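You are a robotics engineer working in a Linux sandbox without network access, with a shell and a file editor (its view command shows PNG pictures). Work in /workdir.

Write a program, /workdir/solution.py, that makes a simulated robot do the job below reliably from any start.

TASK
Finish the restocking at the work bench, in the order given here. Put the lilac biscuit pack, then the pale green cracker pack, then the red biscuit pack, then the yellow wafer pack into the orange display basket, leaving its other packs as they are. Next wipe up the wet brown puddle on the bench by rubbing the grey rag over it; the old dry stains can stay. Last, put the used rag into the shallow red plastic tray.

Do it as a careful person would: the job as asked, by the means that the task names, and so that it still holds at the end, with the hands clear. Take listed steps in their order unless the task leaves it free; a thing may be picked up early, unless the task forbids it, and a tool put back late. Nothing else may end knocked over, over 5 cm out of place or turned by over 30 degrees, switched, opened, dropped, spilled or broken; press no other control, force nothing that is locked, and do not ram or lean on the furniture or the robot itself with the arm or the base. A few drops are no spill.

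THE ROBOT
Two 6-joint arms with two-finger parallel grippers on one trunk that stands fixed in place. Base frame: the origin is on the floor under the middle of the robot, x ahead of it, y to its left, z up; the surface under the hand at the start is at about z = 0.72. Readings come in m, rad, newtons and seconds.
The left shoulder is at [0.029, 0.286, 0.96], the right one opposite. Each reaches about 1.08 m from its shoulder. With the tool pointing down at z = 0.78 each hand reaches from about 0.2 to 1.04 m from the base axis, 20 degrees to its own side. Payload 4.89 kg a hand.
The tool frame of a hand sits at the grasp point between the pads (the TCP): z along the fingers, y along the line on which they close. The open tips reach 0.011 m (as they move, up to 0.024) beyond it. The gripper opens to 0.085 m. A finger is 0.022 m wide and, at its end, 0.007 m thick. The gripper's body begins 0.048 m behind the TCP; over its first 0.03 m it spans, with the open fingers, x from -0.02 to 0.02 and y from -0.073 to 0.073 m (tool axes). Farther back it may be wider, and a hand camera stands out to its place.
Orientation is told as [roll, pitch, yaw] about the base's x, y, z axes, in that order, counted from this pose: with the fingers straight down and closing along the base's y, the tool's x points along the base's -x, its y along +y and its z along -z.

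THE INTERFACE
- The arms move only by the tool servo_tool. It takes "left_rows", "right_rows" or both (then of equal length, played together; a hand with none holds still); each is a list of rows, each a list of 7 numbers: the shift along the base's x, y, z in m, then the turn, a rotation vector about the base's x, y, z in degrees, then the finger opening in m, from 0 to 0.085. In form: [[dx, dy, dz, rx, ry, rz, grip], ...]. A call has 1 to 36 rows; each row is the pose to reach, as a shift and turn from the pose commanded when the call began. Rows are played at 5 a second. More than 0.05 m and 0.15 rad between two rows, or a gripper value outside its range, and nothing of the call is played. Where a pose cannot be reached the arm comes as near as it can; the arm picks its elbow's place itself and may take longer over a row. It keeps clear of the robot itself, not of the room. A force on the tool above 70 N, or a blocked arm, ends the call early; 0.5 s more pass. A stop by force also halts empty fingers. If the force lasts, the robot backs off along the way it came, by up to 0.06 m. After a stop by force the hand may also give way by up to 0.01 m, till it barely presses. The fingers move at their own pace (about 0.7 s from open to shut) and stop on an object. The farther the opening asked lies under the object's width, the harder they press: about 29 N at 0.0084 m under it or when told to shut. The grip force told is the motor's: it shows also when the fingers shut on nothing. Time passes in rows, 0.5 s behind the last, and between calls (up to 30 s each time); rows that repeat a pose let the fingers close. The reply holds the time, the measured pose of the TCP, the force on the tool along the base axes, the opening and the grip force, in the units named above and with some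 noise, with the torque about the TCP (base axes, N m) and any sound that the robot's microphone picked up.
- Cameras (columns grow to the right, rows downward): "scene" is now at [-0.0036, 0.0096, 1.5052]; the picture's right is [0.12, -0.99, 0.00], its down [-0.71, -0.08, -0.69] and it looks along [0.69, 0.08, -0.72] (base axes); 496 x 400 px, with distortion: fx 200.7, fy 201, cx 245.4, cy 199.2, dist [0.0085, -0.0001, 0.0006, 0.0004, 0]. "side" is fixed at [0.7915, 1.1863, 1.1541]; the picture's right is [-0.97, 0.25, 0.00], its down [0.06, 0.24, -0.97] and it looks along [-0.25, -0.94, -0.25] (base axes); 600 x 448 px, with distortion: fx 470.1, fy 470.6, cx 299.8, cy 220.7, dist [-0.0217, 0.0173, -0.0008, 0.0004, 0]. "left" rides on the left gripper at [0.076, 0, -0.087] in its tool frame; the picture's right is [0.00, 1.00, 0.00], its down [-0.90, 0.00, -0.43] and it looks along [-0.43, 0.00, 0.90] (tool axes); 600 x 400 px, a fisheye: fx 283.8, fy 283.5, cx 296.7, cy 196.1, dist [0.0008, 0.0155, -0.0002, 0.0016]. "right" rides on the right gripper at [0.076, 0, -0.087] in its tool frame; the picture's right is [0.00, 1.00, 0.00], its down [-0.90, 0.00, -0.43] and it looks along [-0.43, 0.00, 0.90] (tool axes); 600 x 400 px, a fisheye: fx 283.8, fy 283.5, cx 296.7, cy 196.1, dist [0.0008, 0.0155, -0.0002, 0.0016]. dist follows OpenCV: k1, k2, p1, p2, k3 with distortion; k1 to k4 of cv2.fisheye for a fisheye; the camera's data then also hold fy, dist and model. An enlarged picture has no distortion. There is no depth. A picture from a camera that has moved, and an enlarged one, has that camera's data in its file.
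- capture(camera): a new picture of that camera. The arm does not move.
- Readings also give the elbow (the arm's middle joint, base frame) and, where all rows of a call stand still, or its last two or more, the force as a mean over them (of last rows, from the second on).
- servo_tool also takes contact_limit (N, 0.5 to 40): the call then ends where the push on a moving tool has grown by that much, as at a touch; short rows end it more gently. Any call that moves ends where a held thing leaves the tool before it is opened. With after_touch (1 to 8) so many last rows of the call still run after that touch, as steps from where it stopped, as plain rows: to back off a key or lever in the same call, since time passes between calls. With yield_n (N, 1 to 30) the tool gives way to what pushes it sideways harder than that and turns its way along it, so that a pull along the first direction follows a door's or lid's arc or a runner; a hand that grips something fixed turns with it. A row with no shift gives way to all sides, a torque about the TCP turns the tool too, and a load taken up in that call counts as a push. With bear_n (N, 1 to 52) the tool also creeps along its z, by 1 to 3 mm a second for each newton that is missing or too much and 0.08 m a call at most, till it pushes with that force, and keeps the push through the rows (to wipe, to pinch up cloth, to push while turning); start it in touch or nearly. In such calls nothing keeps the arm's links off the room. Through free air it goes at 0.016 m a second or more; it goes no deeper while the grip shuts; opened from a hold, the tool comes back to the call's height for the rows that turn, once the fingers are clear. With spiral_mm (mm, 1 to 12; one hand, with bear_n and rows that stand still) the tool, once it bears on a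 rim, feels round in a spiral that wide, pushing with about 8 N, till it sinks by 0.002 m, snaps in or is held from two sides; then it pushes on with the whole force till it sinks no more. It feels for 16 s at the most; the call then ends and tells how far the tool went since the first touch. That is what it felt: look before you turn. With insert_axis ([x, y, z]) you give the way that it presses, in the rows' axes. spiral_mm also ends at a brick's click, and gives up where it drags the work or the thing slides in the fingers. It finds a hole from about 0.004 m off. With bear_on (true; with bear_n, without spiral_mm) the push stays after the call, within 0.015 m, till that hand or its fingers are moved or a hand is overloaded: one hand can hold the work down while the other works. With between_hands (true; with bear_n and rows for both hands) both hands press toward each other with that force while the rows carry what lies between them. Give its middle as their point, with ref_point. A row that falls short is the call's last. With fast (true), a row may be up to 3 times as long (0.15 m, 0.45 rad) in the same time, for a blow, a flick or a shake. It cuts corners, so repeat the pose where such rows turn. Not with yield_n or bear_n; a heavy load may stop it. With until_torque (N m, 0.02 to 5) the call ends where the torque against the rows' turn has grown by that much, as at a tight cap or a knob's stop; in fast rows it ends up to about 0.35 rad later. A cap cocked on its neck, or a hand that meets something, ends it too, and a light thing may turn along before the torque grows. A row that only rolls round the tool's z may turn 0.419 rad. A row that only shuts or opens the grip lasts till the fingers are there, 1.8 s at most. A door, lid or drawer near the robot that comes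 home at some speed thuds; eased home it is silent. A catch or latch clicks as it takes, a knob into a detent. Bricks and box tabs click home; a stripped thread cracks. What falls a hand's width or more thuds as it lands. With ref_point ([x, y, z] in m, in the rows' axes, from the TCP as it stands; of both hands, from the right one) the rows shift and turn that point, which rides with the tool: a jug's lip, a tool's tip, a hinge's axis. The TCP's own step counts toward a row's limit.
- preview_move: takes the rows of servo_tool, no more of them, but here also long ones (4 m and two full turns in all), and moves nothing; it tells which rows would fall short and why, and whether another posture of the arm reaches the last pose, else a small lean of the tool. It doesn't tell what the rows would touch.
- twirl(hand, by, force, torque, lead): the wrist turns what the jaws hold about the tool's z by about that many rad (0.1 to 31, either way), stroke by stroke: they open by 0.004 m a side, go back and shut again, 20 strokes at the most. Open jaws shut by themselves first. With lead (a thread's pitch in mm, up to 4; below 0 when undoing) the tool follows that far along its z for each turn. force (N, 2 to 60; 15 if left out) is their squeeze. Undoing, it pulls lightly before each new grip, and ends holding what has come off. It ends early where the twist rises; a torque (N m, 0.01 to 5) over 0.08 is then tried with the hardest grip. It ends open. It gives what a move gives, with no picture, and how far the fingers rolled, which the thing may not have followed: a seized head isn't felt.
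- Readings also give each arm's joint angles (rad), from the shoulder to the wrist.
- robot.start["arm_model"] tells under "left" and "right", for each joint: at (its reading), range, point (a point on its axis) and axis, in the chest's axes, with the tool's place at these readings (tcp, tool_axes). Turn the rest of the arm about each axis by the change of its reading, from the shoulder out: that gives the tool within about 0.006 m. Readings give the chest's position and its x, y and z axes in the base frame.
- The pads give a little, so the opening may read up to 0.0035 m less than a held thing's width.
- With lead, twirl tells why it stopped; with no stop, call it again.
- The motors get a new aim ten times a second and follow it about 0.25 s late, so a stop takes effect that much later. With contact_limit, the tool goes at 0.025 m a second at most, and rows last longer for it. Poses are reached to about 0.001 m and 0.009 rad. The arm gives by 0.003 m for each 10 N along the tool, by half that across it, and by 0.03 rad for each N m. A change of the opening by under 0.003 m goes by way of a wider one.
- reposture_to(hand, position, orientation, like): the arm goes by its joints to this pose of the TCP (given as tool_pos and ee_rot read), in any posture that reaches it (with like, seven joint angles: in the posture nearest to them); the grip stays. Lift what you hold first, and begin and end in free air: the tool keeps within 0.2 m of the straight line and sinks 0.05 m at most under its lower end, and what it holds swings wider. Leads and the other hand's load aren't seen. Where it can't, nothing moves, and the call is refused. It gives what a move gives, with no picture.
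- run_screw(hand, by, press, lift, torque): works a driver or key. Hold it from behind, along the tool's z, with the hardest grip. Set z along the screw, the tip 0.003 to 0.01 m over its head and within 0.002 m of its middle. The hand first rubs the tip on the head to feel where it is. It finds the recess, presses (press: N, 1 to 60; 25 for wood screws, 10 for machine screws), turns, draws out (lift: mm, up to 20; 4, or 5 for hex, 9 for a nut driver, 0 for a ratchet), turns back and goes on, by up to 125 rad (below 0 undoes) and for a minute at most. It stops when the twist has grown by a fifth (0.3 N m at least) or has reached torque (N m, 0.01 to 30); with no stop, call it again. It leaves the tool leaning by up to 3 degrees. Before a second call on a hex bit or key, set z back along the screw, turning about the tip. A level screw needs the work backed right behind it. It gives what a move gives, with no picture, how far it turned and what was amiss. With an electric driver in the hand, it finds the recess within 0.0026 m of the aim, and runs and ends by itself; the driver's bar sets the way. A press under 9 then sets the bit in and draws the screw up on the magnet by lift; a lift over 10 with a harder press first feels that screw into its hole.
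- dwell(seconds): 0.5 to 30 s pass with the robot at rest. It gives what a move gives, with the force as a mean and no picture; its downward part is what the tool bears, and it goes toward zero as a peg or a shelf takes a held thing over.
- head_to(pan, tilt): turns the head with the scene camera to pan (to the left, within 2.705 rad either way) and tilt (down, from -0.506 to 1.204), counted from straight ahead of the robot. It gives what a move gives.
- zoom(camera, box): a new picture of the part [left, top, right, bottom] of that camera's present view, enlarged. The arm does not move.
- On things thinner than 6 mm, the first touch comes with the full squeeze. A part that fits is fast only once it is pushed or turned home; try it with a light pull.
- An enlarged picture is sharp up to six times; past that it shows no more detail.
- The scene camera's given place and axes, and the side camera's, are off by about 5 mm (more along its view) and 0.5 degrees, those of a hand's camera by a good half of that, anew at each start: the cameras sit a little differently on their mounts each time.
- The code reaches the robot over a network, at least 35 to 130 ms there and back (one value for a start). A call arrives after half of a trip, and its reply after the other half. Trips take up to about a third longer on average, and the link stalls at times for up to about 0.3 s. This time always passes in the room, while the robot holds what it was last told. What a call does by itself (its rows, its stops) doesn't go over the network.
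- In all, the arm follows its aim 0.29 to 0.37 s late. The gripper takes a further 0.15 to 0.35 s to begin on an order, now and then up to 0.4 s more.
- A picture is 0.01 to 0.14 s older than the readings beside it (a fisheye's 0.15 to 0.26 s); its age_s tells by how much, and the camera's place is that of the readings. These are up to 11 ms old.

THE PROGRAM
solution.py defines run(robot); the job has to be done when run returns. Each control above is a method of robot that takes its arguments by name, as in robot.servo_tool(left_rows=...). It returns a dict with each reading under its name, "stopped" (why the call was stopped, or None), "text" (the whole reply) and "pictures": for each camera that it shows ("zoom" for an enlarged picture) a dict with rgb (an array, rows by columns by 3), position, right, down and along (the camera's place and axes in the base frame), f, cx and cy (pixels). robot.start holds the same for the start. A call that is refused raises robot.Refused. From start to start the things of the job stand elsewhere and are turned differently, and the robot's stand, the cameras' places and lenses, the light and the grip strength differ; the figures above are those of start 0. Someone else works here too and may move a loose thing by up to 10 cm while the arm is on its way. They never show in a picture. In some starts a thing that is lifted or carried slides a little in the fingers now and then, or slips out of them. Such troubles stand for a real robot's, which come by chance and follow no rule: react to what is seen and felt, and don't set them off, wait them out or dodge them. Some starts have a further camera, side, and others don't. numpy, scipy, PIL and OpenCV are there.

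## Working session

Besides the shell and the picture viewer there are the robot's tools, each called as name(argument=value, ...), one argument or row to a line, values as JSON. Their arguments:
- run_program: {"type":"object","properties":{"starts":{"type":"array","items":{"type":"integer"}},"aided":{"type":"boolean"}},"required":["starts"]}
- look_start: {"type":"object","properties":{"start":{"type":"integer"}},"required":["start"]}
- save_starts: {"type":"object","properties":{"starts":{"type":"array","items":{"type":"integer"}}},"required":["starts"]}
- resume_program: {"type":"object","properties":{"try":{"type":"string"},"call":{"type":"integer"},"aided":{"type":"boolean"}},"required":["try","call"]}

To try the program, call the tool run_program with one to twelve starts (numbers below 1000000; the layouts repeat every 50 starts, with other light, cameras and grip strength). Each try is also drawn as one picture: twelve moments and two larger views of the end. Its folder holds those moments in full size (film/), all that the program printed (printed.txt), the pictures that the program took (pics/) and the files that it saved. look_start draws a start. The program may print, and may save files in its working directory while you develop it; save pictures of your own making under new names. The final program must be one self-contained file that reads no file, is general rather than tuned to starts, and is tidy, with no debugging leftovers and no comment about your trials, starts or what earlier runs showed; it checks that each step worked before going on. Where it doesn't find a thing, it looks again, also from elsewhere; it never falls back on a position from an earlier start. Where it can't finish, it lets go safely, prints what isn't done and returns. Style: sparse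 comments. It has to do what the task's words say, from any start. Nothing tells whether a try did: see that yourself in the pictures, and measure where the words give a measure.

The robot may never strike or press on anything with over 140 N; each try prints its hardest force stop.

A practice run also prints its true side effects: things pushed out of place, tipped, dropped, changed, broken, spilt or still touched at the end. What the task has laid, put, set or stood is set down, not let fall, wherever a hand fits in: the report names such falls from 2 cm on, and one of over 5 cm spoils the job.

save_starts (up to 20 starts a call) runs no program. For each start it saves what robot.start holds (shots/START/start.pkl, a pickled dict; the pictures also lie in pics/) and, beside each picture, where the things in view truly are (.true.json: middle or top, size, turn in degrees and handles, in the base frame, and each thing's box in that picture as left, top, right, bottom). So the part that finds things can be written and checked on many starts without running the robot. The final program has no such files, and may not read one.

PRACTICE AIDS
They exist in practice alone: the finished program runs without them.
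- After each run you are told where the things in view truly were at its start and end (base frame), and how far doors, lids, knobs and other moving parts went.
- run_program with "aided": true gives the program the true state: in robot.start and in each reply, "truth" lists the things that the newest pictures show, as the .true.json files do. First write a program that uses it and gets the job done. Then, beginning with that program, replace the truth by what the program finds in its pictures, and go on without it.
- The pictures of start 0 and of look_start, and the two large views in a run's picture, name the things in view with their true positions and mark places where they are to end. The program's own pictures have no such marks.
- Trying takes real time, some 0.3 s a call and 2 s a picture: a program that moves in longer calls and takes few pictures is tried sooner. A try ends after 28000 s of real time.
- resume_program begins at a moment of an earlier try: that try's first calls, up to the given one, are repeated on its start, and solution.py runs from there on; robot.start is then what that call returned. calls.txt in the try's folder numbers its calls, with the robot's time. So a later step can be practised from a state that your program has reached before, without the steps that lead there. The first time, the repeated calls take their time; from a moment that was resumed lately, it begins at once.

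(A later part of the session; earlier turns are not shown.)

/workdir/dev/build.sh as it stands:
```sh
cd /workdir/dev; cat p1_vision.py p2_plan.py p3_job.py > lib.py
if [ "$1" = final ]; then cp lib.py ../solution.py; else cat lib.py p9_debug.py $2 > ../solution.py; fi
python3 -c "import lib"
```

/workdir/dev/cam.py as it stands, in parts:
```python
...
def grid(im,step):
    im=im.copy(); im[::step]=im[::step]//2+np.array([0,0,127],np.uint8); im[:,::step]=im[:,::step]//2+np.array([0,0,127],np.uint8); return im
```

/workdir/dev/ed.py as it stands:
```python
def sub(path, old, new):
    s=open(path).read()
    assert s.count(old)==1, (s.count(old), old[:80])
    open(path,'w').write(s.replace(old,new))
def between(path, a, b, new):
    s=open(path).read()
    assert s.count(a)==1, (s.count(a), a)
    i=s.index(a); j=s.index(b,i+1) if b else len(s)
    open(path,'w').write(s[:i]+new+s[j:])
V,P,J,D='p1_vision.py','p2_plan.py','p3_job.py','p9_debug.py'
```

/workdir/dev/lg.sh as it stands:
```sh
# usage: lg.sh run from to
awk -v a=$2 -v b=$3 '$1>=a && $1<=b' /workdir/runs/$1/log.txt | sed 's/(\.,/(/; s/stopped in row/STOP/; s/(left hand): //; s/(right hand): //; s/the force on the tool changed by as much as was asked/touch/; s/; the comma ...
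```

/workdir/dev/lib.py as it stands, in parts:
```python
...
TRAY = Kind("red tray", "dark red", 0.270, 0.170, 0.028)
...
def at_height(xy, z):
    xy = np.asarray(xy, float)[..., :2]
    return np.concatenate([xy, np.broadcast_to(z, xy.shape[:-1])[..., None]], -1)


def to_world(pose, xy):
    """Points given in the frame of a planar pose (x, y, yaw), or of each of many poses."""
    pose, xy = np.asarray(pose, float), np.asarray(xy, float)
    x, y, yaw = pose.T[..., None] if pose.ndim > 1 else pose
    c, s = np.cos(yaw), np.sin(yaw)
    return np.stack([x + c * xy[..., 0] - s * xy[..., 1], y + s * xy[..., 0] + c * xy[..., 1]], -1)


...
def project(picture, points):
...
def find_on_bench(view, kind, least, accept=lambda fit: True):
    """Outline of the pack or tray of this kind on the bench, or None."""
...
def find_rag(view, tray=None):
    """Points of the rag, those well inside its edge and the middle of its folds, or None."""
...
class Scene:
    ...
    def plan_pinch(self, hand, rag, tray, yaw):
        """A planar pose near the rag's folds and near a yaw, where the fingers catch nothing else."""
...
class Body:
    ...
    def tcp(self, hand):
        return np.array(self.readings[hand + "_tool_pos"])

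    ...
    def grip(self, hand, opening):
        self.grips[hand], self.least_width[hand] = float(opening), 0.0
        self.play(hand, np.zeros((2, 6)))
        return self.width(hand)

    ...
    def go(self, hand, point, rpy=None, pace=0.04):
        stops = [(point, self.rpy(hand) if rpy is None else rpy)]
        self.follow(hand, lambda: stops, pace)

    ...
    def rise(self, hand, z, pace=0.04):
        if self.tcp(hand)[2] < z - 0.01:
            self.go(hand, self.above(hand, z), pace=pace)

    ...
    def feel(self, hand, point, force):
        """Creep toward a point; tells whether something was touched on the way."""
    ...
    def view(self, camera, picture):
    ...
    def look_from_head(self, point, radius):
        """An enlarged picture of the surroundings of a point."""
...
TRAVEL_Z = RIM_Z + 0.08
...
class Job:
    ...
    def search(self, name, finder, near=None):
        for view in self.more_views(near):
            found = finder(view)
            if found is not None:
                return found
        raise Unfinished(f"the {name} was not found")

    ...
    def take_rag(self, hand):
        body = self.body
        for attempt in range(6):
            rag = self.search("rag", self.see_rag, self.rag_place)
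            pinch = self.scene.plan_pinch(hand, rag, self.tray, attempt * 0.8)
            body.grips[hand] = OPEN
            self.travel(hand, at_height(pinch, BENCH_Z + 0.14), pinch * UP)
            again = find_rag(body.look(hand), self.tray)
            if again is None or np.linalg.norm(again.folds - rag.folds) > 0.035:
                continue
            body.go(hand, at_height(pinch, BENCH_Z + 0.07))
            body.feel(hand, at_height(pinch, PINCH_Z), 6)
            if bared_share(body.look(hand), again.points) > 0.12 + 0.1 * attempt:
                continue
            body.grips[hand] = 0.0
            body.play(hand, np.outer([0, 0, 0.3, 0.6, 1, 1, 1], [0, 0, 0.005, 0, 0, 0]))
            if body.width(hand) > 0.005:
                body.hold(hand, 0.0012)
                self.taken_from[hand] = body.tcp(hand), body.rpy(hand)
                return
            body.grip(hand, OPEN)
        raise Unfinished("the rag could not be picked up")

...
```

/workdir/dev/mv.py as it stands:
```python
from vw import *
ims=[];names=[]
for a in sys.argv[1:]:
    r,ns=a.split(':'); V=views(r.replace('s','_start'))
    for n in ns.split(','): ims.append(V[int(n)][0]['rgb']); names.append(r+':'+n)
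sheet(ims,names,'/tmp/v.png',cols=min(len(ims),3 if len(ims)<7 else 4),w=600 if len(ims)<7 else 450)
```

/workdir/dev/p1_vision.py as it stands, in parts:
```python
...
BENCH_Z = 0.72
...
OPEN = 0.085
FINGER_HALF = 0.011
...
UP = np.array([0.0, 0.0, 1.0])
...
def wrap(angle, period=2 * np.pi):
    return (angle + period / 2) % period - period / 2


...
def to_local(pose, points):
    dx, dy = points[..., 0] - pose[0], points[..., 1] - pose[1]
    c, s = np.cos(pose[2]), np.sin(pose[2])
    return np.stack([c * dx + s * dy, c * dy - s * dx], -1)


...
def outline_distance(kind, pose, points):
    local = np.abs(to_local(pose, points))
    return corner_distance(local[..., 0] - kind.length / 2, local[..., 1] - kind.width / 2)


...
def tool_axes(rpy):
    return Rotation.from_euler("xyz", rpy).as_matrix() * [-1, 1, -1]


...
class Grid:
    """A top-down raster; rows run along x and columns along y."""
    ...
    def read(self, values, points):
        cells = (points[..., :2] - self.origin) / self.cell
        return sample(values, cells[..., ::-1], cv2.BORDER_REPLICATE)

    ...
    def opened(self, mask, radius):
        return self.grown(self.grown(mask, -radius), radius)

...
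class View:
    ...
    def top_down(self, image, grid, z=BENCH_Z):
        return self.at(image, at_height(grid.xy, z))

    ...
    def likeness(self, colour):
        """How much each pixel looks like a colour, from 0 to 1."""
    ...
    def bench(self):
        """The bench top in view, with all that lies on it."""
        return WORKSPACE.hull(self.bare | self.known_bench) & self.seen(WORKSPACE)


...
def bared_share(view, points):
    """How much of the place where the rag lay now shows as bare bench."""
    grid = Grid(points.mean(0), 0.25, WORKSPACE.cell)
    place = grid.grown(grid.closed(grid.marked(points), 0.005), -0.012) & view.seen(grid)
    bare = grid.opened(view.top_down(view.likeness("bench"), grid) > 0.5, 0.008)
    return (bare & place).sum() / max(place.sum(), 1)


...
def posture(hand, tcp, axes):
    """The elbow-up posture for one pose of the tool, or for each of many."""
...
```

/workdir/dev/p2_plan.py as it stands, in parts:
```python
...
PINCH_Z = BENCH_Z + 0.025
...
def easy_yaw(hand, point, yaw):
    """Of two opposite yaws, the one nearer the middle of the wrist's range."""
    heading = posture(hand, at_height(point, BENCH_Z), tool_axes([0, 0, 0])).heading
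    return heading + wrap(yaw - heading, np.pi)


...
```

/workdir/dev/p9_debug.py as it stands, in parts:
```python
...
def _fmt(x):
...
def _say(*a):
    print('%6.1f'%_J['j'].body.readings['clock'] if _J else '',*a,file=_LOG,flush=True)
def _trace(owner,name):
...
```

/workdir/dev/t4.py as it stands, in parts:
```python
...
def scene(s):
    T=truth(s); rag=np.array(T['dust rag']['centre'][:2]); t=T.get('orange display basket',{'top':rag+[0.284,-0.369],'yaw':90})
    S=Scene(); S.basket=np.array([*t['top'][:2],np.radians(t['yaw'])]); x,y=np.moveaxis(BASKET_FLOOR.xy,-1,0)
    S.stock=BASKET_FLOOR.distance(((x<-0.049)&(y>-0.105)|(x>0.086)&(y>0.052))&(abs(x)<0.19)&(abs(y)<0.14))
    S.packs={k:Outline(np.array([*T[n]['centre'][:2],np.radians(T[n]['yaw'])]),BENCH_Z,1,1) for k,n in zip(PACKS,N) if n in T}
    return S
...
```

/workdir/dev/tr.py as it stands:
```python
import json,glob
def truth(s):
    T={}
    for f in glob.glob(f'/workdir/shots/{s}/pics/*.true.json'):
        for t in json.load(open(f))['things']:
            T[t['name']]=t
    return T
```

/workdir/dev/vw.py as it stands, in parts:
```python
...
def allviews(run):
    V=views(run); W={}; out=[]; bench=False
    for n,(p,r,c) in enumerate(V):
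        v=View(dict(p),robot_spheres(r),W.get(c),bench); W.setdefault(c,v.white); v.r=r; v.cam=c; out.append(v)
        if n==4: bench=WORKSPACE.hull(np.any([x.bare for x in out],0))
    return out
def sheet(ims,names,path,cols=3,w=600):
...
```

```bash
cd /workdir/dev && grep -n "plan_pinch\|def easy_yaw\|rag_place\|landings" p*.py; sh build.sh && python3 -m pyflakes lib.py 2>&1 | head; cat > t10.py <<'EOF'
from vw import *
from t4 import scene
import time
np.set_printoptions(precision=3,suppress=True)
V=allviews('016_start28'); S=scene(28); S.packs={}
ims=[];names=[]
for n,tray in ((24,[0.317,0.361,1.63]),(28,[0.317,0.361,1.63]),(37,[0.317,0.361,1.63]),(49,[0.468,0.419,1.622])):
    v=V[n]; f=find_on_bench(v,TRAY,0.55); tray=np.array(tray) if f is None else f.pose
    rag=find_rag(v,tray)
    if rag is None: print(n,'none'); continue
    t=time.time(); p=S.plan_pinch('left',rag,tray,0); print(n,f and (f.pose,round(float(f.contrast),2)),rag.folds,p,'%.2fs'%(time.time()-t))
    im=v.picture['rgb'].copy(); q=project(v.picture,at_height(to_world(p,[(-.011,-.05),(.011,-.05),(.011,.05),(-.011,.05)]),0.74))
    cv2.polylines(im,[q.astype(np.int32)],True,(0,255,0),2); ims.append(im); names.append(n)
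sheet(ims,names,'/tmp/v.png',cols=2)
EOF
python3 t10.py
```

```text
p2_plan.py:55:def easy_yaw(hand, point, yaw):
p2_plan.py:248:    def plan_pinch(self, hand, rag, tray, yaw):
p3_job.py:203:        self.tray = self.rag_place = self.puddle = None
p3_job.py:541:            self.rag_place = rag.folds
p3_job.py:547:            rag = self.search("rag", self.see_rag, self.rag_place)
p3_job.py:548:            pinch = self.scene.plan_pinch(hand, rag, self.tray, attempt * 0.8)
p3_job.py:575:                self.rag_place = self.body.tcp(hand)
python3.13: No module named pyflakes
24 None [0.608 0.31 ] [0.608 0.31  0.   ] 0.01s
28 None [0.541 0.221] [ 0.545  0.223 -0.   ] 0.10s
37 (array([0.324, 0.361, 1.604]), 0.85) [0.384 0.316] [0.373 0.318 0.   ] 0.09s
49 (array([0.468, 0.418, 1.621]), 0.9) [0.524 0.441] [0.512 0.438 0.   ] 0.09s
```

View /tmp/v.png

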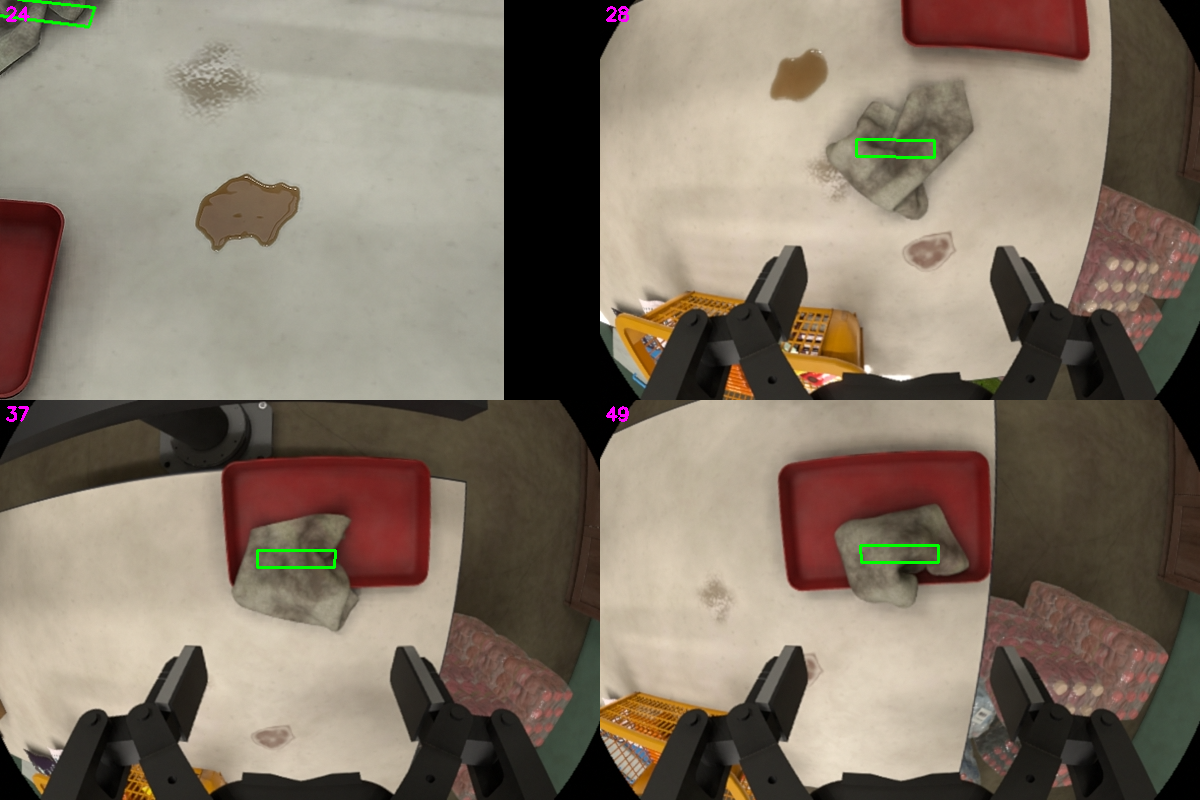

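```bash
cd /workdir/dev && python3 mv.py 016s28:39,41,45,53,55,56; for s in 29 30; do awk '/FORCED DROP tray/{on=1} on' ../runs/016_start$s/log.txt | sed 's/stopped in row/STOP/; s/(left hand): //; s/the force on the tool changed by as much as was asked/touch/; s/; the commanded.*//' | cut -c1-150 | sed -n 4,20p; done
```

```text
 280.9 find_rag (V34,[0.466 0.401 1.627]) -> (arr(2869, 2),[0.531 0.341 2.811])
 283.6   play left 8  [0.532 0.343 0.860] [0.000 0.004 0.004] err3 F [-1.0, -0.3, 0.5] w 0.0846 0.0
 283.6 find_rag (V35,[0.466 0.401 1.627]) -> (arr(3002, 2),[0.534 0.345 -3.031])
 285.7   play left 5  [0.530 0.342 0.791] [0.000 0.004 0.005] err2 F [0.1, -0.1, 0.0] w 0.0846 0.0
 287.9   play left 11 {'contact_limit': 6} [0.530 0.340 0.769] [0.005 0.002 0.004] err24 F [-0.3, -0.6, 3.3] w 0.0855 1.2 STOP 8 touch
 287.9 bared_share (V36,arr(3002, 2)) -> 0.0000
 292.4   play left 7  [0.530 0.340 0.772] [0.000 0.000 0.005] err2 F [-0.2, -0.2, 0.7] w 0.0075 29.0
 292.4 take_rag (.,left) -> None
 294.6   play left 8  [0.531 0.338 0.966] [0.000 0.000 0.005] err3 F [-0.6, 0.2, -0.4] w 0.0075 27.7
 296.5   play left 6  [0.466 0.404 0.962] [-0.002 0.002 0.049] err4 F [0.2, -0.2, -0.1] w 0.0075 27.4
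 296.5 find_on_bench (V37,dark red,0.4000) -> ([0.466 0.397 1.682],0.7200,0.7941,2.0213)
 300.8   play left 16  [0.467 0.397 0.910] [0.003 0.002 1.683] err1 F [-1.1, 0.3, -0.7] w 0.0064 24.7
 303.7   play left 11  [0.466 0.397 0.796] [0.004 0.002 1.688] err1 F [-1.1, -0.3, -0.1] w 0.0064 24.7
 305.8   play left 10 {'contact_limit': 3} [0.467 0.397 0.772] [0.005 0.002 1.686] err19 F [0.0, 0.3, 3.5] w 0.0069 25.1 STOP 8 touch
 307.5   play left 2  [0.466 0.397 0.771] [0.005 0.002 1.686] err1 F [-0.6, 0.1, 0.6] w 0.0465 0.0
 309.9   play left 9  [0.466 0.398 0.851] [0.004 0.002 1.686] err1 F [-0.2, 1.0, 0.2] w 0.0468 0.1
 312.0   play left 7  [0.466 0.397 0.994] [0.004 0.002 1.686] err1 F [-0.7, 1.1, -0.1] w 0.0855 0.1
 361.9 find_rag (V45,[0.347 0.434 1.060]) -> (arr(2687, 2),[0.386 0.382 2.159])
 364.8   play left 8  [0.385 0.382 0.859] [0.004 0.002 0.002] err2 F [0.6, 0.1, 0.2] w 0.0848 0.1
 364.8 find_rag (V46,[0.347 0.434 1.060]) -> (arr(3266, 2),[0.399 0.389 -2.826])
 366.9   play left 5  [0.386 0.382 0.791] [0.004 0.002 0.002] err2 F [-0.3, 0.0, -0.9] w 0.0848 0.1
 369.4   play left 11 {'contact_limit': 6} [0.389 0.382 0.765] [-0.002 -0.002 0.002] err20 F [1.0, 0.4, 3.4] w 0.0858 0.9 STOP 9 touch
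 369.4 bared_share (V47,arr(3266, 2)) -> 0.0000
 374.8   play left 7  [0.387 0.383 0.769] [0.003 -0.003 -0.002] err2 F [-0.9, 1.1, 2.9] w 0.011 24.3
 374.8 take_rag (.,left) -> None
 377.2   play left 8  [0.387 0.382 0.963] [0.003 -0.003 -0.004] err1 F [0.6, 0.7, -0.7] w 0.0104 23.4
 379.4   play left 7  [0.347 0.434 0.966] [0.005 0.004 -0.504] err2 F [-0.3, -0.3, -0.4] w 0.0096 22.6
 379.4 find_on_bench (V48,dark red,0.4000) -> None
 381.3 find_on_bench (V49,dark red,0.4000) -> ([0.359 0.443 1.029],0.7200,0.5150,1.2474)
 385.6   play left 15  [0.359 0.444 0.910] [-0.003 -0.004 1.028] err1 F [-0.4, -0.3, -0.2] w 0.0085 18.9
 388.6   play left 11  [0.359 0.444 0.795] [-0.003 -0.003 1.026] err1 F [-0.7, 0.9, 0.6] w 0.0085 18.9
 391.0   play left 10 {'contact_limit': 3} [0.358 0.443 0.767] [-0.004 -0.004 1.028] err14 F [-0.1, -0.7, 2.3] w 0.0085 19.0 STOP 9 touch
 392.6   play left 2  [0.358 0.443 0.768] [-0.004 -0.005 1.028] err0 F [0.1, 1.0, 0.6] w 0.0482 0.1
 395.2   play left 9  [0.360 0.442 0.850] [-0.004 -0.005 1.028] err2 F [0.3, 0.3, 0.6] w 0.0482 0.1
```

View /tmp/v.png

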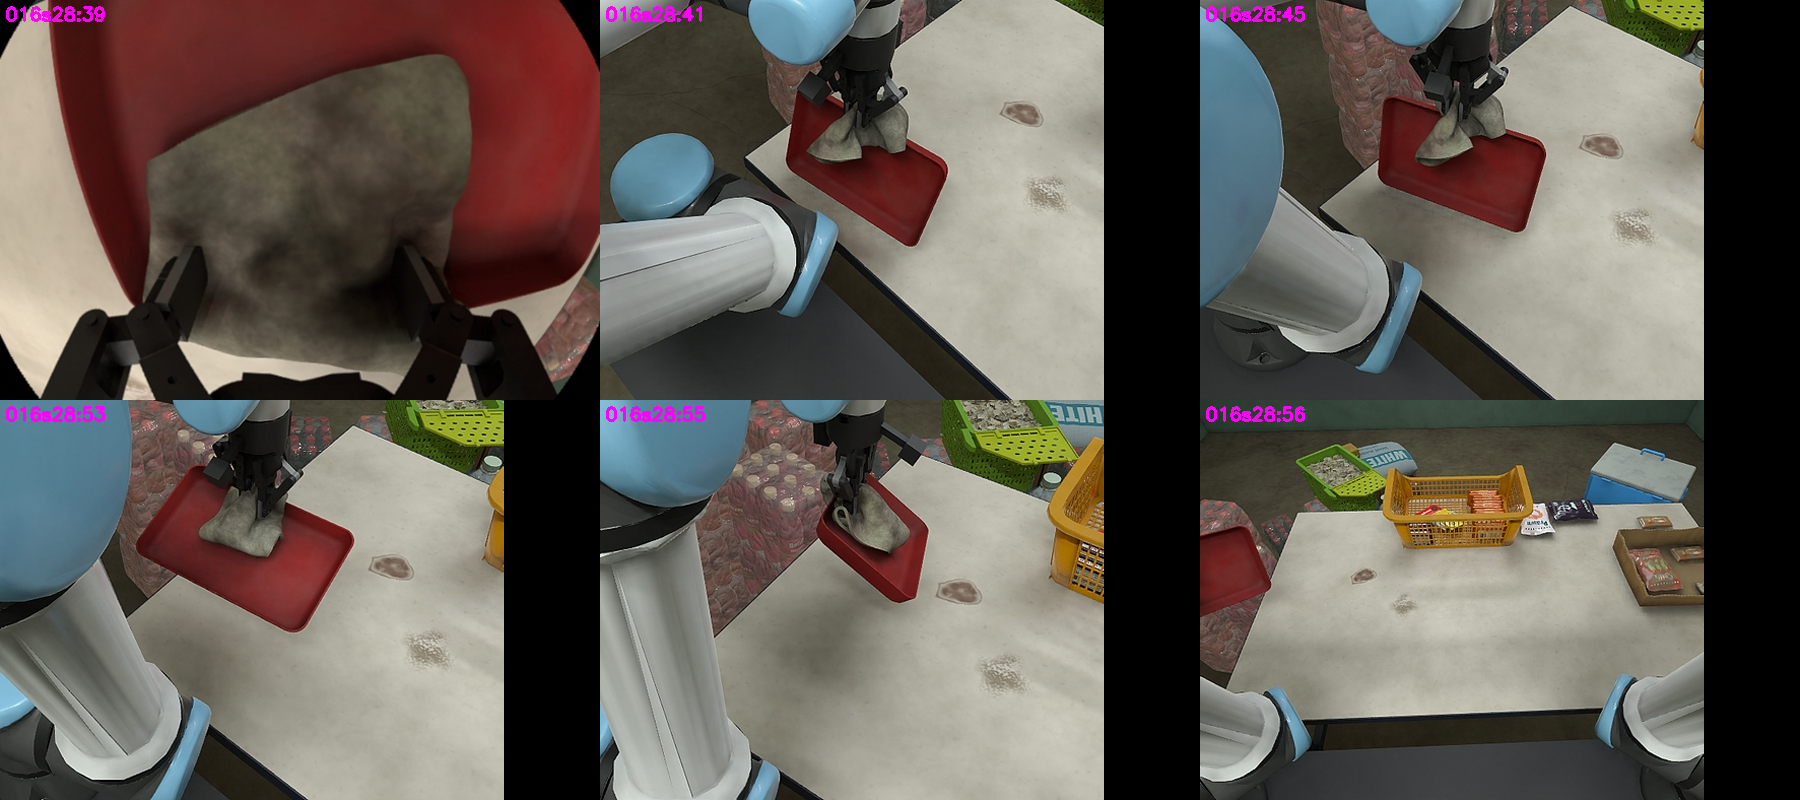

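```bash
cd /workdir/dev && cat > e3.py <<'EOF'
from ed import *
between(P,'    def plan_pinch(',None,'''    def plan_pinch(self, hand, rag, tray, yaw):
        """TCP and orientation for pinching the rag near its folds, so that nothing else comes with it."""
        turns = np.radians(np.arange(-90, 90, 15))
        poses = np.vstack([at_height(rag.core[::7], easy_yaw(hand, rag.folds, yaw + turn)) for turn in turns])
        tcps, rpys = at_height(poses, PINCH_Z), poses * UP
        room = self.room(hand, None, tcps, tool_axes(rpys), OPEN)
        if tray is not None:
            swept = to_world(poses, Grid((0, 0), (FINGER_HALF, 0.05), 0.007).xy.reshape(-1, 2))
            off_rim = outline_distance(TRAY, tray, swept) + 0.007
            room = np.minimum(room, np.abs(off_rim).min(1) - 0.03)
            tcps[off_rim.min(1) < 0, 2] += 0.012
        cost = np.linalg.norm(poses[:, :2] - rag.folds, axis=1) + 0.01 * np.abs(wrap(poses[:, 2] - yaw, np.pi))
        best = (cost + 20 * np.maximum(0.008 - room, 0)).argmin()
        return tcps[best], rpys[best]
''')
sub(J,"pinch = self.scene.plan_pinch(","pinch, rpy = self.scene.plan_pinch(")
sub(J,"BENCH_Z + 0.14), pinch * UP)","BENCH_Z + 0.14), rpy)")
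sub(J,"body.feel(hand, at_height(pinch, PINCH_Z), 6)","body.feel(hand, pinch, 6)")
EOF
python3 e3.py; cat > x_tray.py <<'EOF'

# rag let go above the tray three times; packs and wiping skipped (practice only)
Job.restock=lambda self,kind: None
Job.wipe=lambda self: None
_S={'n':0}
_lr0=Job.lay_rag
def _lr(self,hand):
    b=self.body
    r=_S.setdefault('r',np.random.default_rng(int(abs(b.robot.start['pictures']['scene']['position'][0])*1e7)))
    if _S['n']<3:
        _S['n']+=1; b.rise(hand,TRAVEL_Z); b.look_from_head(at_height(b.tcp(hand),BENCH_Z+0.1),0.3)
        c=to_world(self.tray,[(r.uniform(-0.06,0.06),s*r.uniform(0.02,0.08)) for s in (1,-1)])
        p=c[np.argmin(np.linalg.norm(c-[0.6,0.2],axis=1))]
        b.go(hand,at_height(p,TRAVEL_Z)); b.grip(hand,OPEN); b.grip(hand,0); _say('FORCED DROP',_fmt(to_local(self.tray,p))); b.least_width[hand]=0.0012; raise Lost
    _lr0(self,hand)
Job.lay_rag=_lr
_trace(Scene,'plan_pinch')
EOF
sh build.sh x x_tray.py
```

```text
(no output)
```

run_program(
  starts=[28,78,21,26,20],
)

```text
start 28: the program ran to its end; ended at 146 s after 78 calls; force stops 0; side effects: rag was laid on the spill, not wiped over it; picture: runs/017_start28/film.png
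truly, at the start (base frame, m): tea biscuit pack middle [0.656, -0.112, 0.725], turned -135.0 degrees; cracker pack middle [0.382, -0.12, 0.725], turned -166.0 degrees; cream biscuit pack middle [0.488, -0.261, 0.727], turned 126.0 degrees; wafer pack middle [0.689, -0.343, 0.725], turned 71.0 degrees; dust rag middle [0.676, 0.337, 0.733], its own corners [[0.678, 0.314, 0.723], [0.546, 0.343, 0.723], [0.74, 0.47, 0.724], [0.765, 0.237, 0.725]], 62% lying open; red tray top [0.326, 0.361, 0.724], turned 93.0 degrees
truly, at the end (base frame, m): tea biscuit pack middle [0.656, -0.112, 0.725], turned -135.0 degrees; cracker pack middle [0.382, -0.12, 0.725], turned -166.0 degrees; cream biscuit pack middle [0.488, -0.261, 0.727], turned 126.0 degrees; wafer pack middle [0.689, -0.343, 0.725], turned 71.0 degrees; dust rag middle [0.316, 0.355, 0.748], its own corners [[0.331, 0.398, 0.74], [0.283, 0.375, 0.726], [0.279, 0.446, 0.727], [0.351, 0.376, 0.728]], 26% lying open; red tray top [0.322, 0.362, 0.724], turned 94.0 degrees; crisp bag middle [0.675, -0.64, 0.745], turned 94.0 degrees; sponge middle [0.37, -0.77, 0.736]; cardboard tray middle [0.676, -0.715, 0.759], turned 90.0 degrees; plastic tray middle [0.322, 0.362, 0.734], turned 94.0 degrees; cake bar middle [0.6, -0.8, 0.733], turned 96.0 degrees

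start 78: the program ran to its end; ended at 157 s after 82 calls; force stops 0; side effects: rag was laid on the spill, not wiped over it; picture: runs/017_start78/film.png
truly, at the start (base frame, m): tea biscuit pack middle [0.656, -0.112, 0.725], turned -135.0 degrees; cracker pack middle [0.382, -0.12, 0.725], turned -166.0 degrees; cream biscuit pack middle [0.488, -0.261, 0.727], turned 126.0 degrees; wafer pack middle [0.689, -0.343, 0.725], turned 71.0 degrees; dust rag middle [0.676, 0.337, 0.733], its own corners [[0.678, 0.314, 0.723], [0.546, 0.342, 0.723], [0.74, 0.469, 0.724], [0.765, 0.236, 0.725]], 62% lying open; red tray top [0.326, 0.361, 0.724], turned 93.0 degrees
truly, at the end (base frame, m): tea biscuit pack middle [0.656, -0.112, 0.725], turned -135.0 degrees; cracker pack middle [0.382, -0.12, 0.725], turned -166.0 degrees; cream biscuit pack middle [0.488, -0.261, 0.727], turned 126.0 degrees; wafer pack middle [0.689, -0.343, 0.725], turned 71.0 degrees; dust rag middle [0.351, 0.468, 0.747], its own corners [[0.322, 0.42, 0.727], [0.305, 0.509, 0.727], [0.352, 0.534, 0.76], [0.385, 0.514, 0.734]], 25% lying open; red tray top [0.313, 0.401, 0.724], turned 79.0 degrees; crisp bag middle [0.675, -0.64, 0.745], turned 94.0 degrees; sponge middle [0.37, -0.77, 0.736]; plastic tray middle [0.313, 0.401, 0.734], turned 79.0 degrees; cardboard tray middle [0.676, -0.715, 0.759], turned 90.0 degrees; cake bar middle [0.6, -0.8, 0.733], turned 96.0 degrees
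Stopped: the left arm did not reach [0.31 0.4  0.8 ]. Not done: put the rag into the tray.

start 21: the program ran to its end; ended at 148 s after 81 calls; force stops 0; side effects: none; picture: runs/017_start21/film.png
truly, at the start (base frame, m): tea biscuit pack middle [0.639, -0.026, 0.725], turned 128.0 degrees; orange display basket top [1.01, -0.032, 0.726], turned 90.0 degrees; cracker pack middle [0.354, -0.345, 0.725], turned 170.0 degrees; cream biscuit pack middle [0.358, -0.195, 0.727], turned -47.0 degrees; wafer pack middle [0.71, -0.302, 0.725], turned -123.0 degrees; dust rag middle [0.726, 0.337, 0.733], its own corners [[0.728, 0.314, 0.723], [0.596, 0.342, 0.723], [0.79, 0.469, 0.724], [0.815, 0.236, 0.725]], 62% lying open; red tray top [0.474, 0.293, 0.724], turned 94.0 degrees
truly, at the end (base frame, m): tea biscuit pack middle [0.639, -0.026, 0.725], turned 128.0 degrees; orange display basket top [1.01, -0.032, 0.726], turned 90.0 degrees; cracker pack middle [0.354, -0.345, 0.725], turned 170.0 degrees; cream biscuit pack middle [0.358, -0.195, 0.727], turned -47.0 degrees; wafer pack middle [0.71, -0.302, 0.725], turned -123.0 degrees; dust rag middle [0.488, 0.337, 0.747], its own corners [[0.494, 0.298, 0.727], [0.499, 0.271, 0.727], [0.495, 0.259, 0.739], [0.488, 0.299, 0.748]], 26% lying open; red tray top [0.472, 0.292, 0.724], turned 95.0 degrees; sponge middle [0.42, -0.77, 0.736]; crisp bag middle [0.725, -0.64, 0.745], turned 94.0 degrees; plastic tray middle [0.472, 0.292, 0.734], turned 95.0 degrees; cardboard tray middle [0.726, -0.715, 0.759], turned 90.0 degrees

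start 26: the program ran to its end; ended at 156 s after 78 calls; force stops 0; side effects: none; picture: runs/017_start26/film.png
truly, at the start (base frame, m): tea biscuit pack middle [0.524, -0.034, 0.725], turned -180.0 degrees; orange display basket top [0.96, -0.032, 0.726], turned 90.0 degrees; cracker pack middle [0.301, -0.138, 0.725], turned 164.0 degrees; cream biscuit pack middle [0.418, -0.253, 0.727], turned -90.0 degrees; wafer pack middle [0.541, -0.252, 0.725], turned -67.0 degrees; dust rag middle [0.676, 0.337, 0.733], its own corners [[0.678, 0.314, 0.723], [0.546, 0.342, 0.723], [0.74, 0.469, 0.724], [0.765, 0.236, 0.725]], 62% lying open; red tray top [0.365, 0.322, 0.724], turned 53.0 degrees; crisp bag middle [0.675, -0.64, 0.745], turned 94.0 degrees
truly, at the end (base frame, m): tea biscuit pack middle [0.524, -0.034, 0.725], turned -180.0 degrees; orange display basket top [0.96, -0.032, 0.726], turned 90.0 degrees; cracker pack middle [0.301, -0.138, 0.725], turned 164.0 degrees; cream biscuit pack middle [0.418, -0.253, 0.727], turned -90.0 degrees; wafer pack middle [0.541, -0.252, 0.725], turned -67.0 degrees; dust rag middle [0.341, 0.374, 0.743], its own corners [[0.366, 0.298, 0.727], [0.377, 0.314, 0.727], [0.349, 0.364, 0.726], [0.421, 0.363, 0.729]], 27% lying open; red tray top [0.34, 0.343, 0.724], turned 51.0 degrees; crisp bag middle [0.675, -0.64, 0.745], turned 94.0 degrees; sponge middle [0.37, -0.77, 0.736]; cardboard tray middle [0.676, -0.715, 0.759], turned 90.0 degrees; plastic tray middle [0.34, 0.343, 0.734], turned 51.0 degrees; cake bar middle [0.6, -0.8, 0.733], turned 96.0 degrees

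start 20: the program ran to its end; ended at 182 s after 94 calls; force stops 0; side effects: rag was laid on the spill, not wiped over it; picture: runs/017_start20/film.png
truly, at the start (base frame, m): tea biscuit pack middle [0.673, -0.163, 0.725], turned -114.0 degrees; orange display basket top [0.96, -0.032, 0.726], turned 90.0 degrees; cracker pack middle [0.437, -0.045, 0.725], turned 73.0 degrees; cream biscuit pack middle [0.374, -0.295, 0.727], turned 106.0 degrees; wafer pack middle [0.555, -0.369, 0.725], turned -25.0 degrees; dust rag middle [0.676, 0.337, 0.733], its own corners [[0.678, 0.314, 0.723], [0.546, 0.342, 0.723], [0.74, 0.469, 0.724], [0.765, 0.236, 0.725]], 62% lying open; red tray top [0.398, 0.451, 0.724], turned 169.0 degrees; cake bar middle [0.839, 0.101, 0.752], turned 90.0 degrees; crisp bag middle [0.675, -0.64, 0.745], turned 94.0 degrees; cake bar middle [0.859, 0.102, 0.752], turned 90.0 degrees
truly, at the end (base frame, m): tea biscuit pack middle [0.673, -0.163, 0.725], turned -114.0 degrees; cracker pack middle [0.437, -0.045, 0.725], turned 73.0 degrees; cream biscuit pack middle [0.374, -0.295, 0.727], turned 106.0 degrees; wafer pack middle [0.555, -0.369, 0.725], turned -25.0 degrees; dust rag middle [0.434, 0.437, 0.747], its own corners [[0.453, 0.414, 0.742], [0.457, 0.511, 0.728], [0.475, 0.392, 0.728], [0.463, 0.441, 0.735]], 27% lying open; red tray top [0.398, 0.451, 0.724], turned 169.0 degrees; plastic tray middle [0.398, 0.451, 0.734], turned 169.0 degrees; crisp bag middle [0.675, -0.64, 0.745], turned 94.0 degrees; sponge middle [0.37, -0.77, 0.736]; cardboard tray middle [0.676, -0.715, 0.759], turned 90.0 degrees; cake bar middle [0.6, -0.8, 0.733], turned 96.0 degrees
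```

```bash
cd /workdir/dev && sh lg.sh 017_start78 118 150 1100 | cut -c1-1100 | sed 's/right_[a-z_ ]*: [^|]*|//g' | head -14; for s in 28 20 21 26; do echo == $s; grep "plan_pinch\|FORCED\|find_puddle\|take_rag" ../runs/017_start$s/log.txt | sed 's/plan_pinch.*->/pinch/' | cut -c1-110; done
```

```text
 119.9   play left 8 {'contact_limit': 6} [0.332 0.500 0.757] [-0.007 0.000 1.573] err1 F [0.1, -0.9, 0.7] w 0.085 0.1
 119.9 bared_share (V20,arr(3345, 2)) -> 0.0000
 123.7   play left 7  [0.332 0.500 0.763] [-0.005 0.002 1.572] err1 F [0.2, 0.3, -0.4] w 0.0068 29.3
 123.7 take_rag (left) -> None
 126.1   play left 9  [0.333 0.500 0.964] [-0.005 0.000 1.572] err1 F [-0.1, 0.1, 0.2] w 0.0068 29.1
 130.0   play left 16  [0.310 0.399 0.963] [-0.002 0.000 -0.178] err1 F [0.1, 0.0, -0.6] w 0.0059 26.5
 130.0 find_on_bench (V21,dark red,0.4000) -> ([0.310 0.398 4.534],0.7200,0.8435,2.2535)
 134.1   play left 15  [0.311 0.398 0.911] [0.005 0.000 1.393] err2 F [-0.9, 0.4, -0.3] w 0.0059 25.9
 136.3   play left 11  [0.310 0.399 0.821] [0.005 0.000 1.393] err26 F [0.1, 0.3, 0.3] w 0.0059 26.1 clock: 136.3 | left_tool_pos: [0.3099, 0.3985, 0.8209] | left_ee_rot: [0.005, 0.0, 1.393] | left_ft_force: [0.1, 0.3, 0.3] | left_ft_torque: [-0.03, 0.02, -0.1] | left_gripper_width: 0.0059 | left_finger_force: 26.1 | left_joint angles: [-0.475, -0.342, 0.0, 2.773, 2.426, 1.574, 0.918] | left_elbow: [-0.0634, 0.351, 1.3629] | left hand out of reach, approached as far as the arm can: row 8 (row 8: the arm would meet the robot's body; short by 0.011 m and 0.0 rad) |         left joints allow a turn about the tool's z of: [3.84, -2.094] | chest position: [-0.0001, 0.0, 0.9599] | chest axes: [[1.0, 0.0, 0.0], [0.0, 1.0, 0.0], [0.0, 0.0, 1.0]] | head pan, tilt: [0.625, 0.908]
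 137.7   play left 3  [0.310 0.398 0.821] [0.005 0.000 1.393] err0 F [0.3, 0.2, -0.1] w 0.0059 26.0
 138.6   play left 5  [0.310 0.398 0.820] [0.005 0.000 1.393] err25 F [-0.8, -0.5, -0.3] w 0.0059 26.7 clock: 138.6 | left_tool_pos: [0.3098, 0.3982, 0.82] | left_ee_rot: [0.005, 0.0, 1.393] | left_ft_force: [-0.8, -0.5, -0.3] | left_ft_torque: [0.01, -0.01, -0.13] | left_gripper_width: 0.0059 | left_finger_force: 26.7 | left_joint angles: [-0.475, -0.339, 0.0, 2.775, 2.433, 1.574, 0.918] | left_elbow: [-0.0604, 0.3492, 1.3644] | left hand out of reach, approached as far as the arm can: row 1 (row 1: the arm would meet the robot's body; short by 0.004 m and 0.0 rad) |         left joints allow a turn about the tool's z of: [3.84, -2.094] | chest position: [-0.0002, 0.0, 0.9599] | chest axes: [[1.0, 0.0, 0.0], [0.0, 1.0, 0.0], [0.0, 0.0, 1.0]] | head pan, tilt: [0.625, 0.
 139.8   play left 3  [0.310 0.398 0.820] [0.005 0.000 1.393] err0 F [-0.1, -1.0, 0.1] w 0.0059 27.0
 140.7   play left 5  [0.310 0.398 0.820] [0.005 0.000 1.393] err25 F [-0.7, 0.1, 0.6] w 0.0059 26.0 clock: 140.7 | left_tool_pos: [0.3098, 0.3982, 0.82] | left_ee_rot: [0.005, 0.0, 1.393] | left_ft_force: [-0.7, 0.1, 0.6] | left_ft_torque: [-0.02, 0.0, -0.14] | left_gripper_width: 0.0059 | left_finger_force: 26.0 | left_joint angles: [-0.475, -0.339, 0.0, 2.775, 2.433, 1.574, 0.918] | left_elbow: [-0.0604, 0.3492, 1.3644] | left hand out of reach, approached as far as the arm can: row 1 (row 1: the arm would meet the robot's body; short by 0.004 m and 0.0 rad) |         left joints allow a turn about the tool's z of: [3.84, -2.094] | chest position: [-0.0002, 0.0, 0.9599] | chest axes: [[1.0, 0.0, 0.0], [0.0, 1.0, 0.0], [0.0, 0.0, 1.0]] | head pan, tilt: [0.625, 0.908]
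 141.9   play left 3  [0.310 0.398 0.820] [0.005 0.000 1.393] err0 F [-0.2, 0.0, 0.0] w 0.0059 26.2
== 28
  18.6 find_puddle (V0) -> arr(681, 2)
  31.0 pinch ([0.663 0.338 0.745],[0.000 0.000 -0.000])
  43.3 take_rag (.,left) -> None
  53.8 FORCED DROP [0.051 -0.059]
  57.5 pinch ([0.428 0.443 0.745],[0.000 0.000 -0.000])
  69.8 take_rag (.,left) -> None
  79.8 FORCED DROP [-0.044 -0.022]
  83.5 pinch ([0.315 0.295 0.757],[0.000 0.000 0.262])
  95.2 take_rag (.,left) -> None
 105.0 FORCED DROP [0.011 -0.030]
 108.8 pinch ([0.355 0.372 0.757],[0.000 0.000 1.571])
 122.4 take_rag (.,left) -> None
== 20
  18.0 find_puddle (V0) -> arr(572, 2)
  30.4 pinch ([0.665 0.335 0.745],[0.000 0.000 -0.000])
  43.9 take_rag (.,left) -> None
  55.1 FORCED DROP [0.003 0.051]
  58.8 pinch ([0.363 0.315 0.745],[0.000 0.000 1.047])
  72.2 take_rag (.,left) -> None
  81.6 FORCED DROP [0.021 0.028]
  86.8 pinch ([0.343 0.460 0.757],[0.000 0.000 -0.785])
  94.2 pinch ([0.343 0.463 0.757],[0.000 0.000 -0.771])
 101.7 pinch ([0.338 0.463 0.757],[0.000 0.000 -0.756])
 109.0 pinch ([0.338 0.465 0.757],[0.000 0.000 -0.742])
 116.3 pinch ([0.343 0.460 0.757],[0.000 0.000 -0.727])
 131.3 take_rag (.,left) -> None
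 141.2 FORCED DROP [-0.048 0.075]
 145.9 pinch ([0.398 0.320 0.745],[0.000 0.000 1.309])
 159.6 take_rag (.,left) -> None
== 21
  19.5 find_puddle (V0) -> arr(596, 2)
  31.5 pinch ([0.703 0.343 0.745],[0.000 0.000 0.000])
  44.4 take_rag (.,left) -> None
  54.7 FORCED DROP [0.002 -0.063]
  58.5 pinch ([0.578 0.263 0.745],[0.000 0.000 -0.000])
  71.3 take_rag (.,left) -> None
  81.0 FORCED DROP [0.013 -0.052]
  84.7 pinch ([0.538 0.330 0.757],[0.000 0.000 -0.000])
  96.0 take_rag (.,left) -> None
 105.7 FORCED DROP [-0.004 -0.072]
 109.4 pinch ([0.583 0.283 0.745],[0.000 0.000 0.000])
 121.5 take_rag (.,left) -> None
== 26
  18.8 find_puddle (V0) -> arr(682, 2)
  31.8 pinch ([0.663 0.335 0.745],[0.000 0.000 0.000])
  44.5 take_rag (.,left) -> None
  56.2 FORCED DROP [-0.050 -0.057]
  60.2 pinch ([0.400 0.203 0.745],[0.000 0.000 -0.524])
  75.9 take_rag (.,left) -> None
  85.8 FORCED DROP [-0.017 -0.079]
  90.4 pinch ([0.393 0.210 0.745],[0.000 0.000 -0.785])
 103.6 take_rag (.,left) -> None
 113.9 FORCED DROP [-0.009 -0.021]
 118.7 pinch ([0.303 0.263 0.757],[0.000 0.000 0.262])
 131.4 take_rag (.,left) -> None
```

View /workdir/runs/017_start20/film.png

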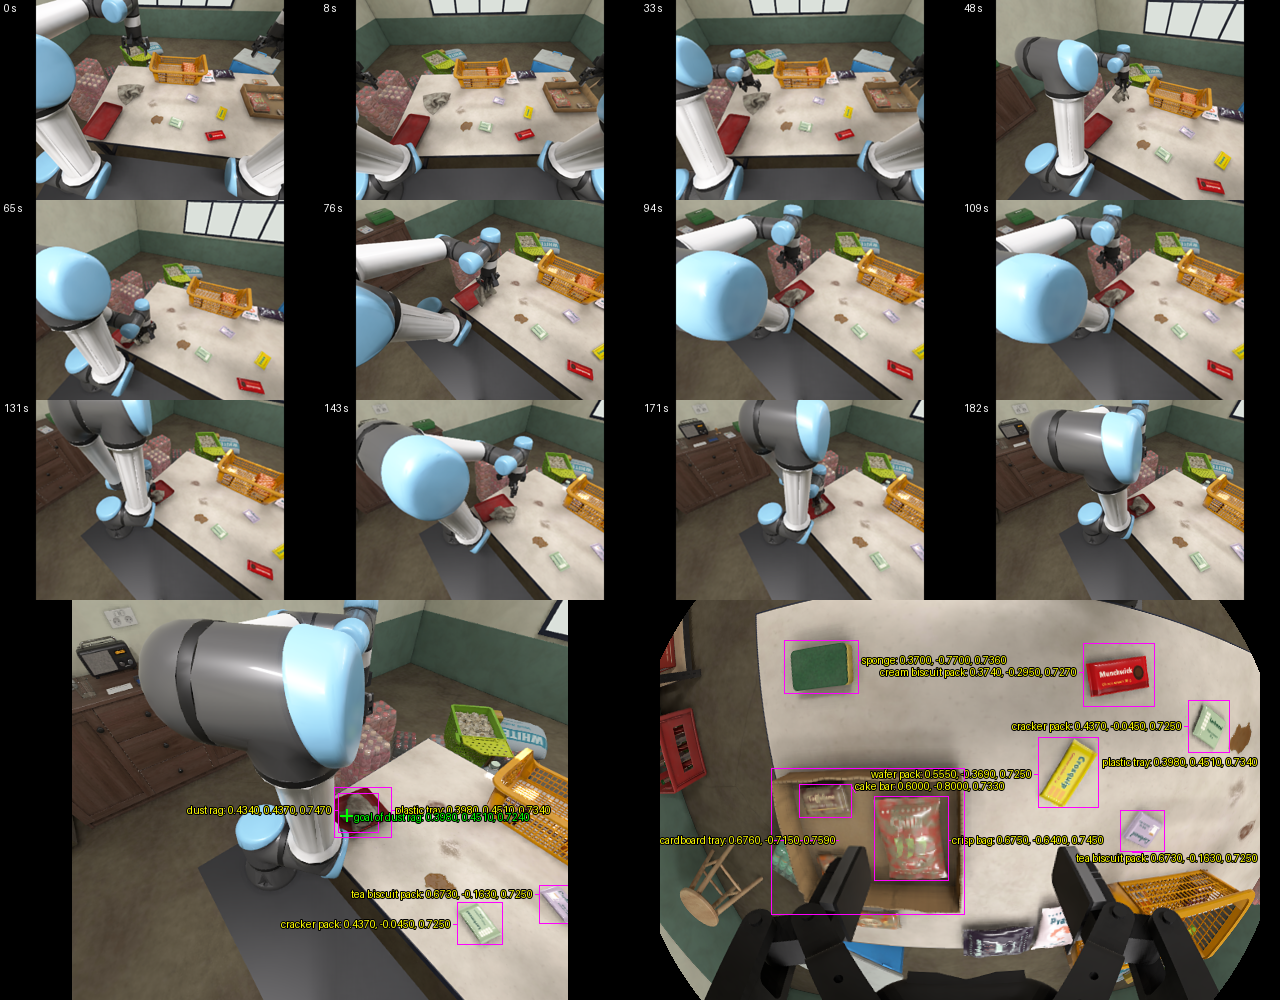

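```bash
cd /workdir/dev && sh lg.sh 017_start20 86 103 120 | grep -v play; cat > t11.py <<'EOF'
from vw import *
from tr import truth
import glob,re
np.set_printoptions(precision=3,suppress=True,linewidth=200)
out=[]
for s in range(40):
    T=truth(s); p=np.array(T['red tray']['top']); out.append((round(float(posture('left',at_height(p,0.76),tool_axes([0,0,0])).stretch),3),s,*p[:2].tolist()))
print(sorted(out)[:8])
for f in sorted(glob.glob('/workdir/runs/01[67]*/log.txt'))+sorted(glob.glob('/workdir/runs/015*/log.txt'))[:4]:
    run=f.split('/')[3]; V=allviews(run); L=open(f).read(); row=[]
    for m in re.finditer(r'bared_share \(V(\d+)',L):
        n=int(m[1]); t=re.search(r'find_rag \(V%d,\[(.*?)\]'%(n-2),L); tray=np.array(t[1].split(),float) if t else None
        rag=find_rag(V[n-2],tray)
        sh=[bared_share(V[n],rag.points+0.05*np.array([np.cos(a),np.sin(a)])) for a in np.arange(8)*np.pi/4]
        row.append('%.2f %.2f (%.2f %.2f)'%(bared_share(V[n-1],rag.points),bared_share(V[n],rag.points),min(sh),np.median(sh)))
    print(run,' | '.join(row))
EOF
python3 - <<'EOF'
from ed import *
sub(V,'''    """How much of the place where the rag lay now shows as bare bench."""''','''    """How much of the place where the rag lay now shows as bare bench or tray."""''')
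sub(V,'''    bare = grid.opened(view.top_down(view.likeness("bench"), grid) > 0.5, 0.008)
''','''    bare = grid.opened(view.top_down(view.likeness("bench") + view.likeness(TRAY.colour), grid) > 0.5, 0.008)
''')
EOF
sh build.sh; python3 t11.py
```

```text
  86.8 find_on_bench (V14,dark red,0.5500) -> ([0.397 0.451 2.947],0.7200,1.0000,2.5912)
  86.8 find_rag (V14,[0.397 0.451 2.947]) -> (arr(3113, 2),arr(1665, 2),[0.367 0.439])
  86.8 plan_pinch (left,(arr(3113, 2),arr(1665, 2),[0.367 0.439]),[0.397 0.451 2.947],0.0000) -> ([0.343 0.460 0.757],[0
  90.7 find_rag (V15,[0.397 0.451 2.947]) -> None
  94.2 find_on_bench (V16,dark red,0.5500) -> ([0.397 0.451 2.946],0.7200,1.0000,2.6022)
  94.2 find_rag (V16,[0.397 0.451 2.946]) -> (arr(3125, 2),arr(1682, 2),[0.366 0.439])
  94.2 plan_pinch (left,(arr(3125, 2),arr(1682, 2),[0.366 0.439]),[0.397 0.451 2.946],0.8000) -> ([0.343 0.463 0.757],[0
  98.1 find_rag (V17,[0.397 0.451 2.946]) -> None
 101.7 find_on_bench (V18,dark red,0.5500) -> ([0.397 0.451 2.948],0.7200,0.9997,2.5938)
 101.7 find_rag (V18,[0.397 0.451 2.948]) -> (arr(3116, 2),arr(1669, 2),[0.365 0.439])
 101.7 plan_pinch (left,(arr(3116, 2),arr(1669, 2),[0.365 0.439]),[0.397 0.451 2.948],1.6000) -> ([0.338 0.463 0.757],[0
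[(0.14, 19, 0.324, 0.369), (0.144, 28, 0.326, 0.361), (0.146, 1, 0.312, 0.311), (0.154, 16, 0.342, 0.409), (0.159, 12, 0.345, 0.392), (0.162, 30, 0.349, 0.439), (0.162, 33, 0.33, 0.317), (0.164, 27, 0.348, 0.377)]
016_start28 0.16 0.00 (0.00 0.16) | 0.06 0.00 (0.00 0.18) | 0.01 0.00 (0.00 0.17) | 0.00 0.00 (0.00 0.11) | 0.00 0.00 (0.00 0.16)
016_start29 0.16 0.01 (0.02 0.20) | 0.04 0.00 (0.00 0.09) | 0.05 0.00 (0.08 0.23)
016_start30 0.13 0.00 (0.00 0.19) | 0.04 0.00 (0.02 0.16) | 0.00 0.00 (0.03 0.19)
016_start31 0.17 0.07 (0.13 0.25) | 0.08 0.00 (0.00 0.17) | 0.27 0.02 (0.09 0.20)
016_start32 0.16 0.00 (0.00 0.18) | 0.17 0.00 (0.00 0.14) | 0.00 0.00 (0.00 0.18)
016_start33 0.16 0.00 (0.00 0.20) | 0.07 0.00 (0.00 0.17) | 0.06 0.00 (0.00 0.20) | 0.02 0.08 (0.00 0.26)
017_start20 0.18 0.00 (0.00 0.22) | 0.00 0.00 (0.00 0.03) | 0.00 0.01 (0.00 0.23) | 0.00 0.00 (0.00 0.06)
017_start21 0.05 0.00 (0.00 0.18) | 0.03 0.00 (0.01 0.06) | 0.09 0.03 (0.00 0.16) | 0.11 0.00 (0.00 0.05)
017_start26 0.17 0.00 (0.00 0.21) | 0.04 0.00 (0.00 0.08) | 0.00 0.00 (0.03 0.12) | 0.00 0.00 (0.00 0.29)
017_start28 0.16 0.00 (0.00 0.15) | 0.00 0.00 (0.00 0.07) | 0.00 0.00 (0.02 0.11) | 0.00 0.00 (0.02 0.17)
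017_start78 0.20 0.02 (0.00 0.24) | 0.00 0.00 (0.01 0.11) | 0.00 0.00 (0.00 0.04) | 0.00 0.00 (0.00 0.08)
015_start15 0.14 0.00 (0.00 0.15)
015_start16 0.17 0.02 (0.01 0.18)
015_start19 0.05 0.02 (0.00 0.22)
015_start20 0.18 0.00 (0.00 0.20)
```

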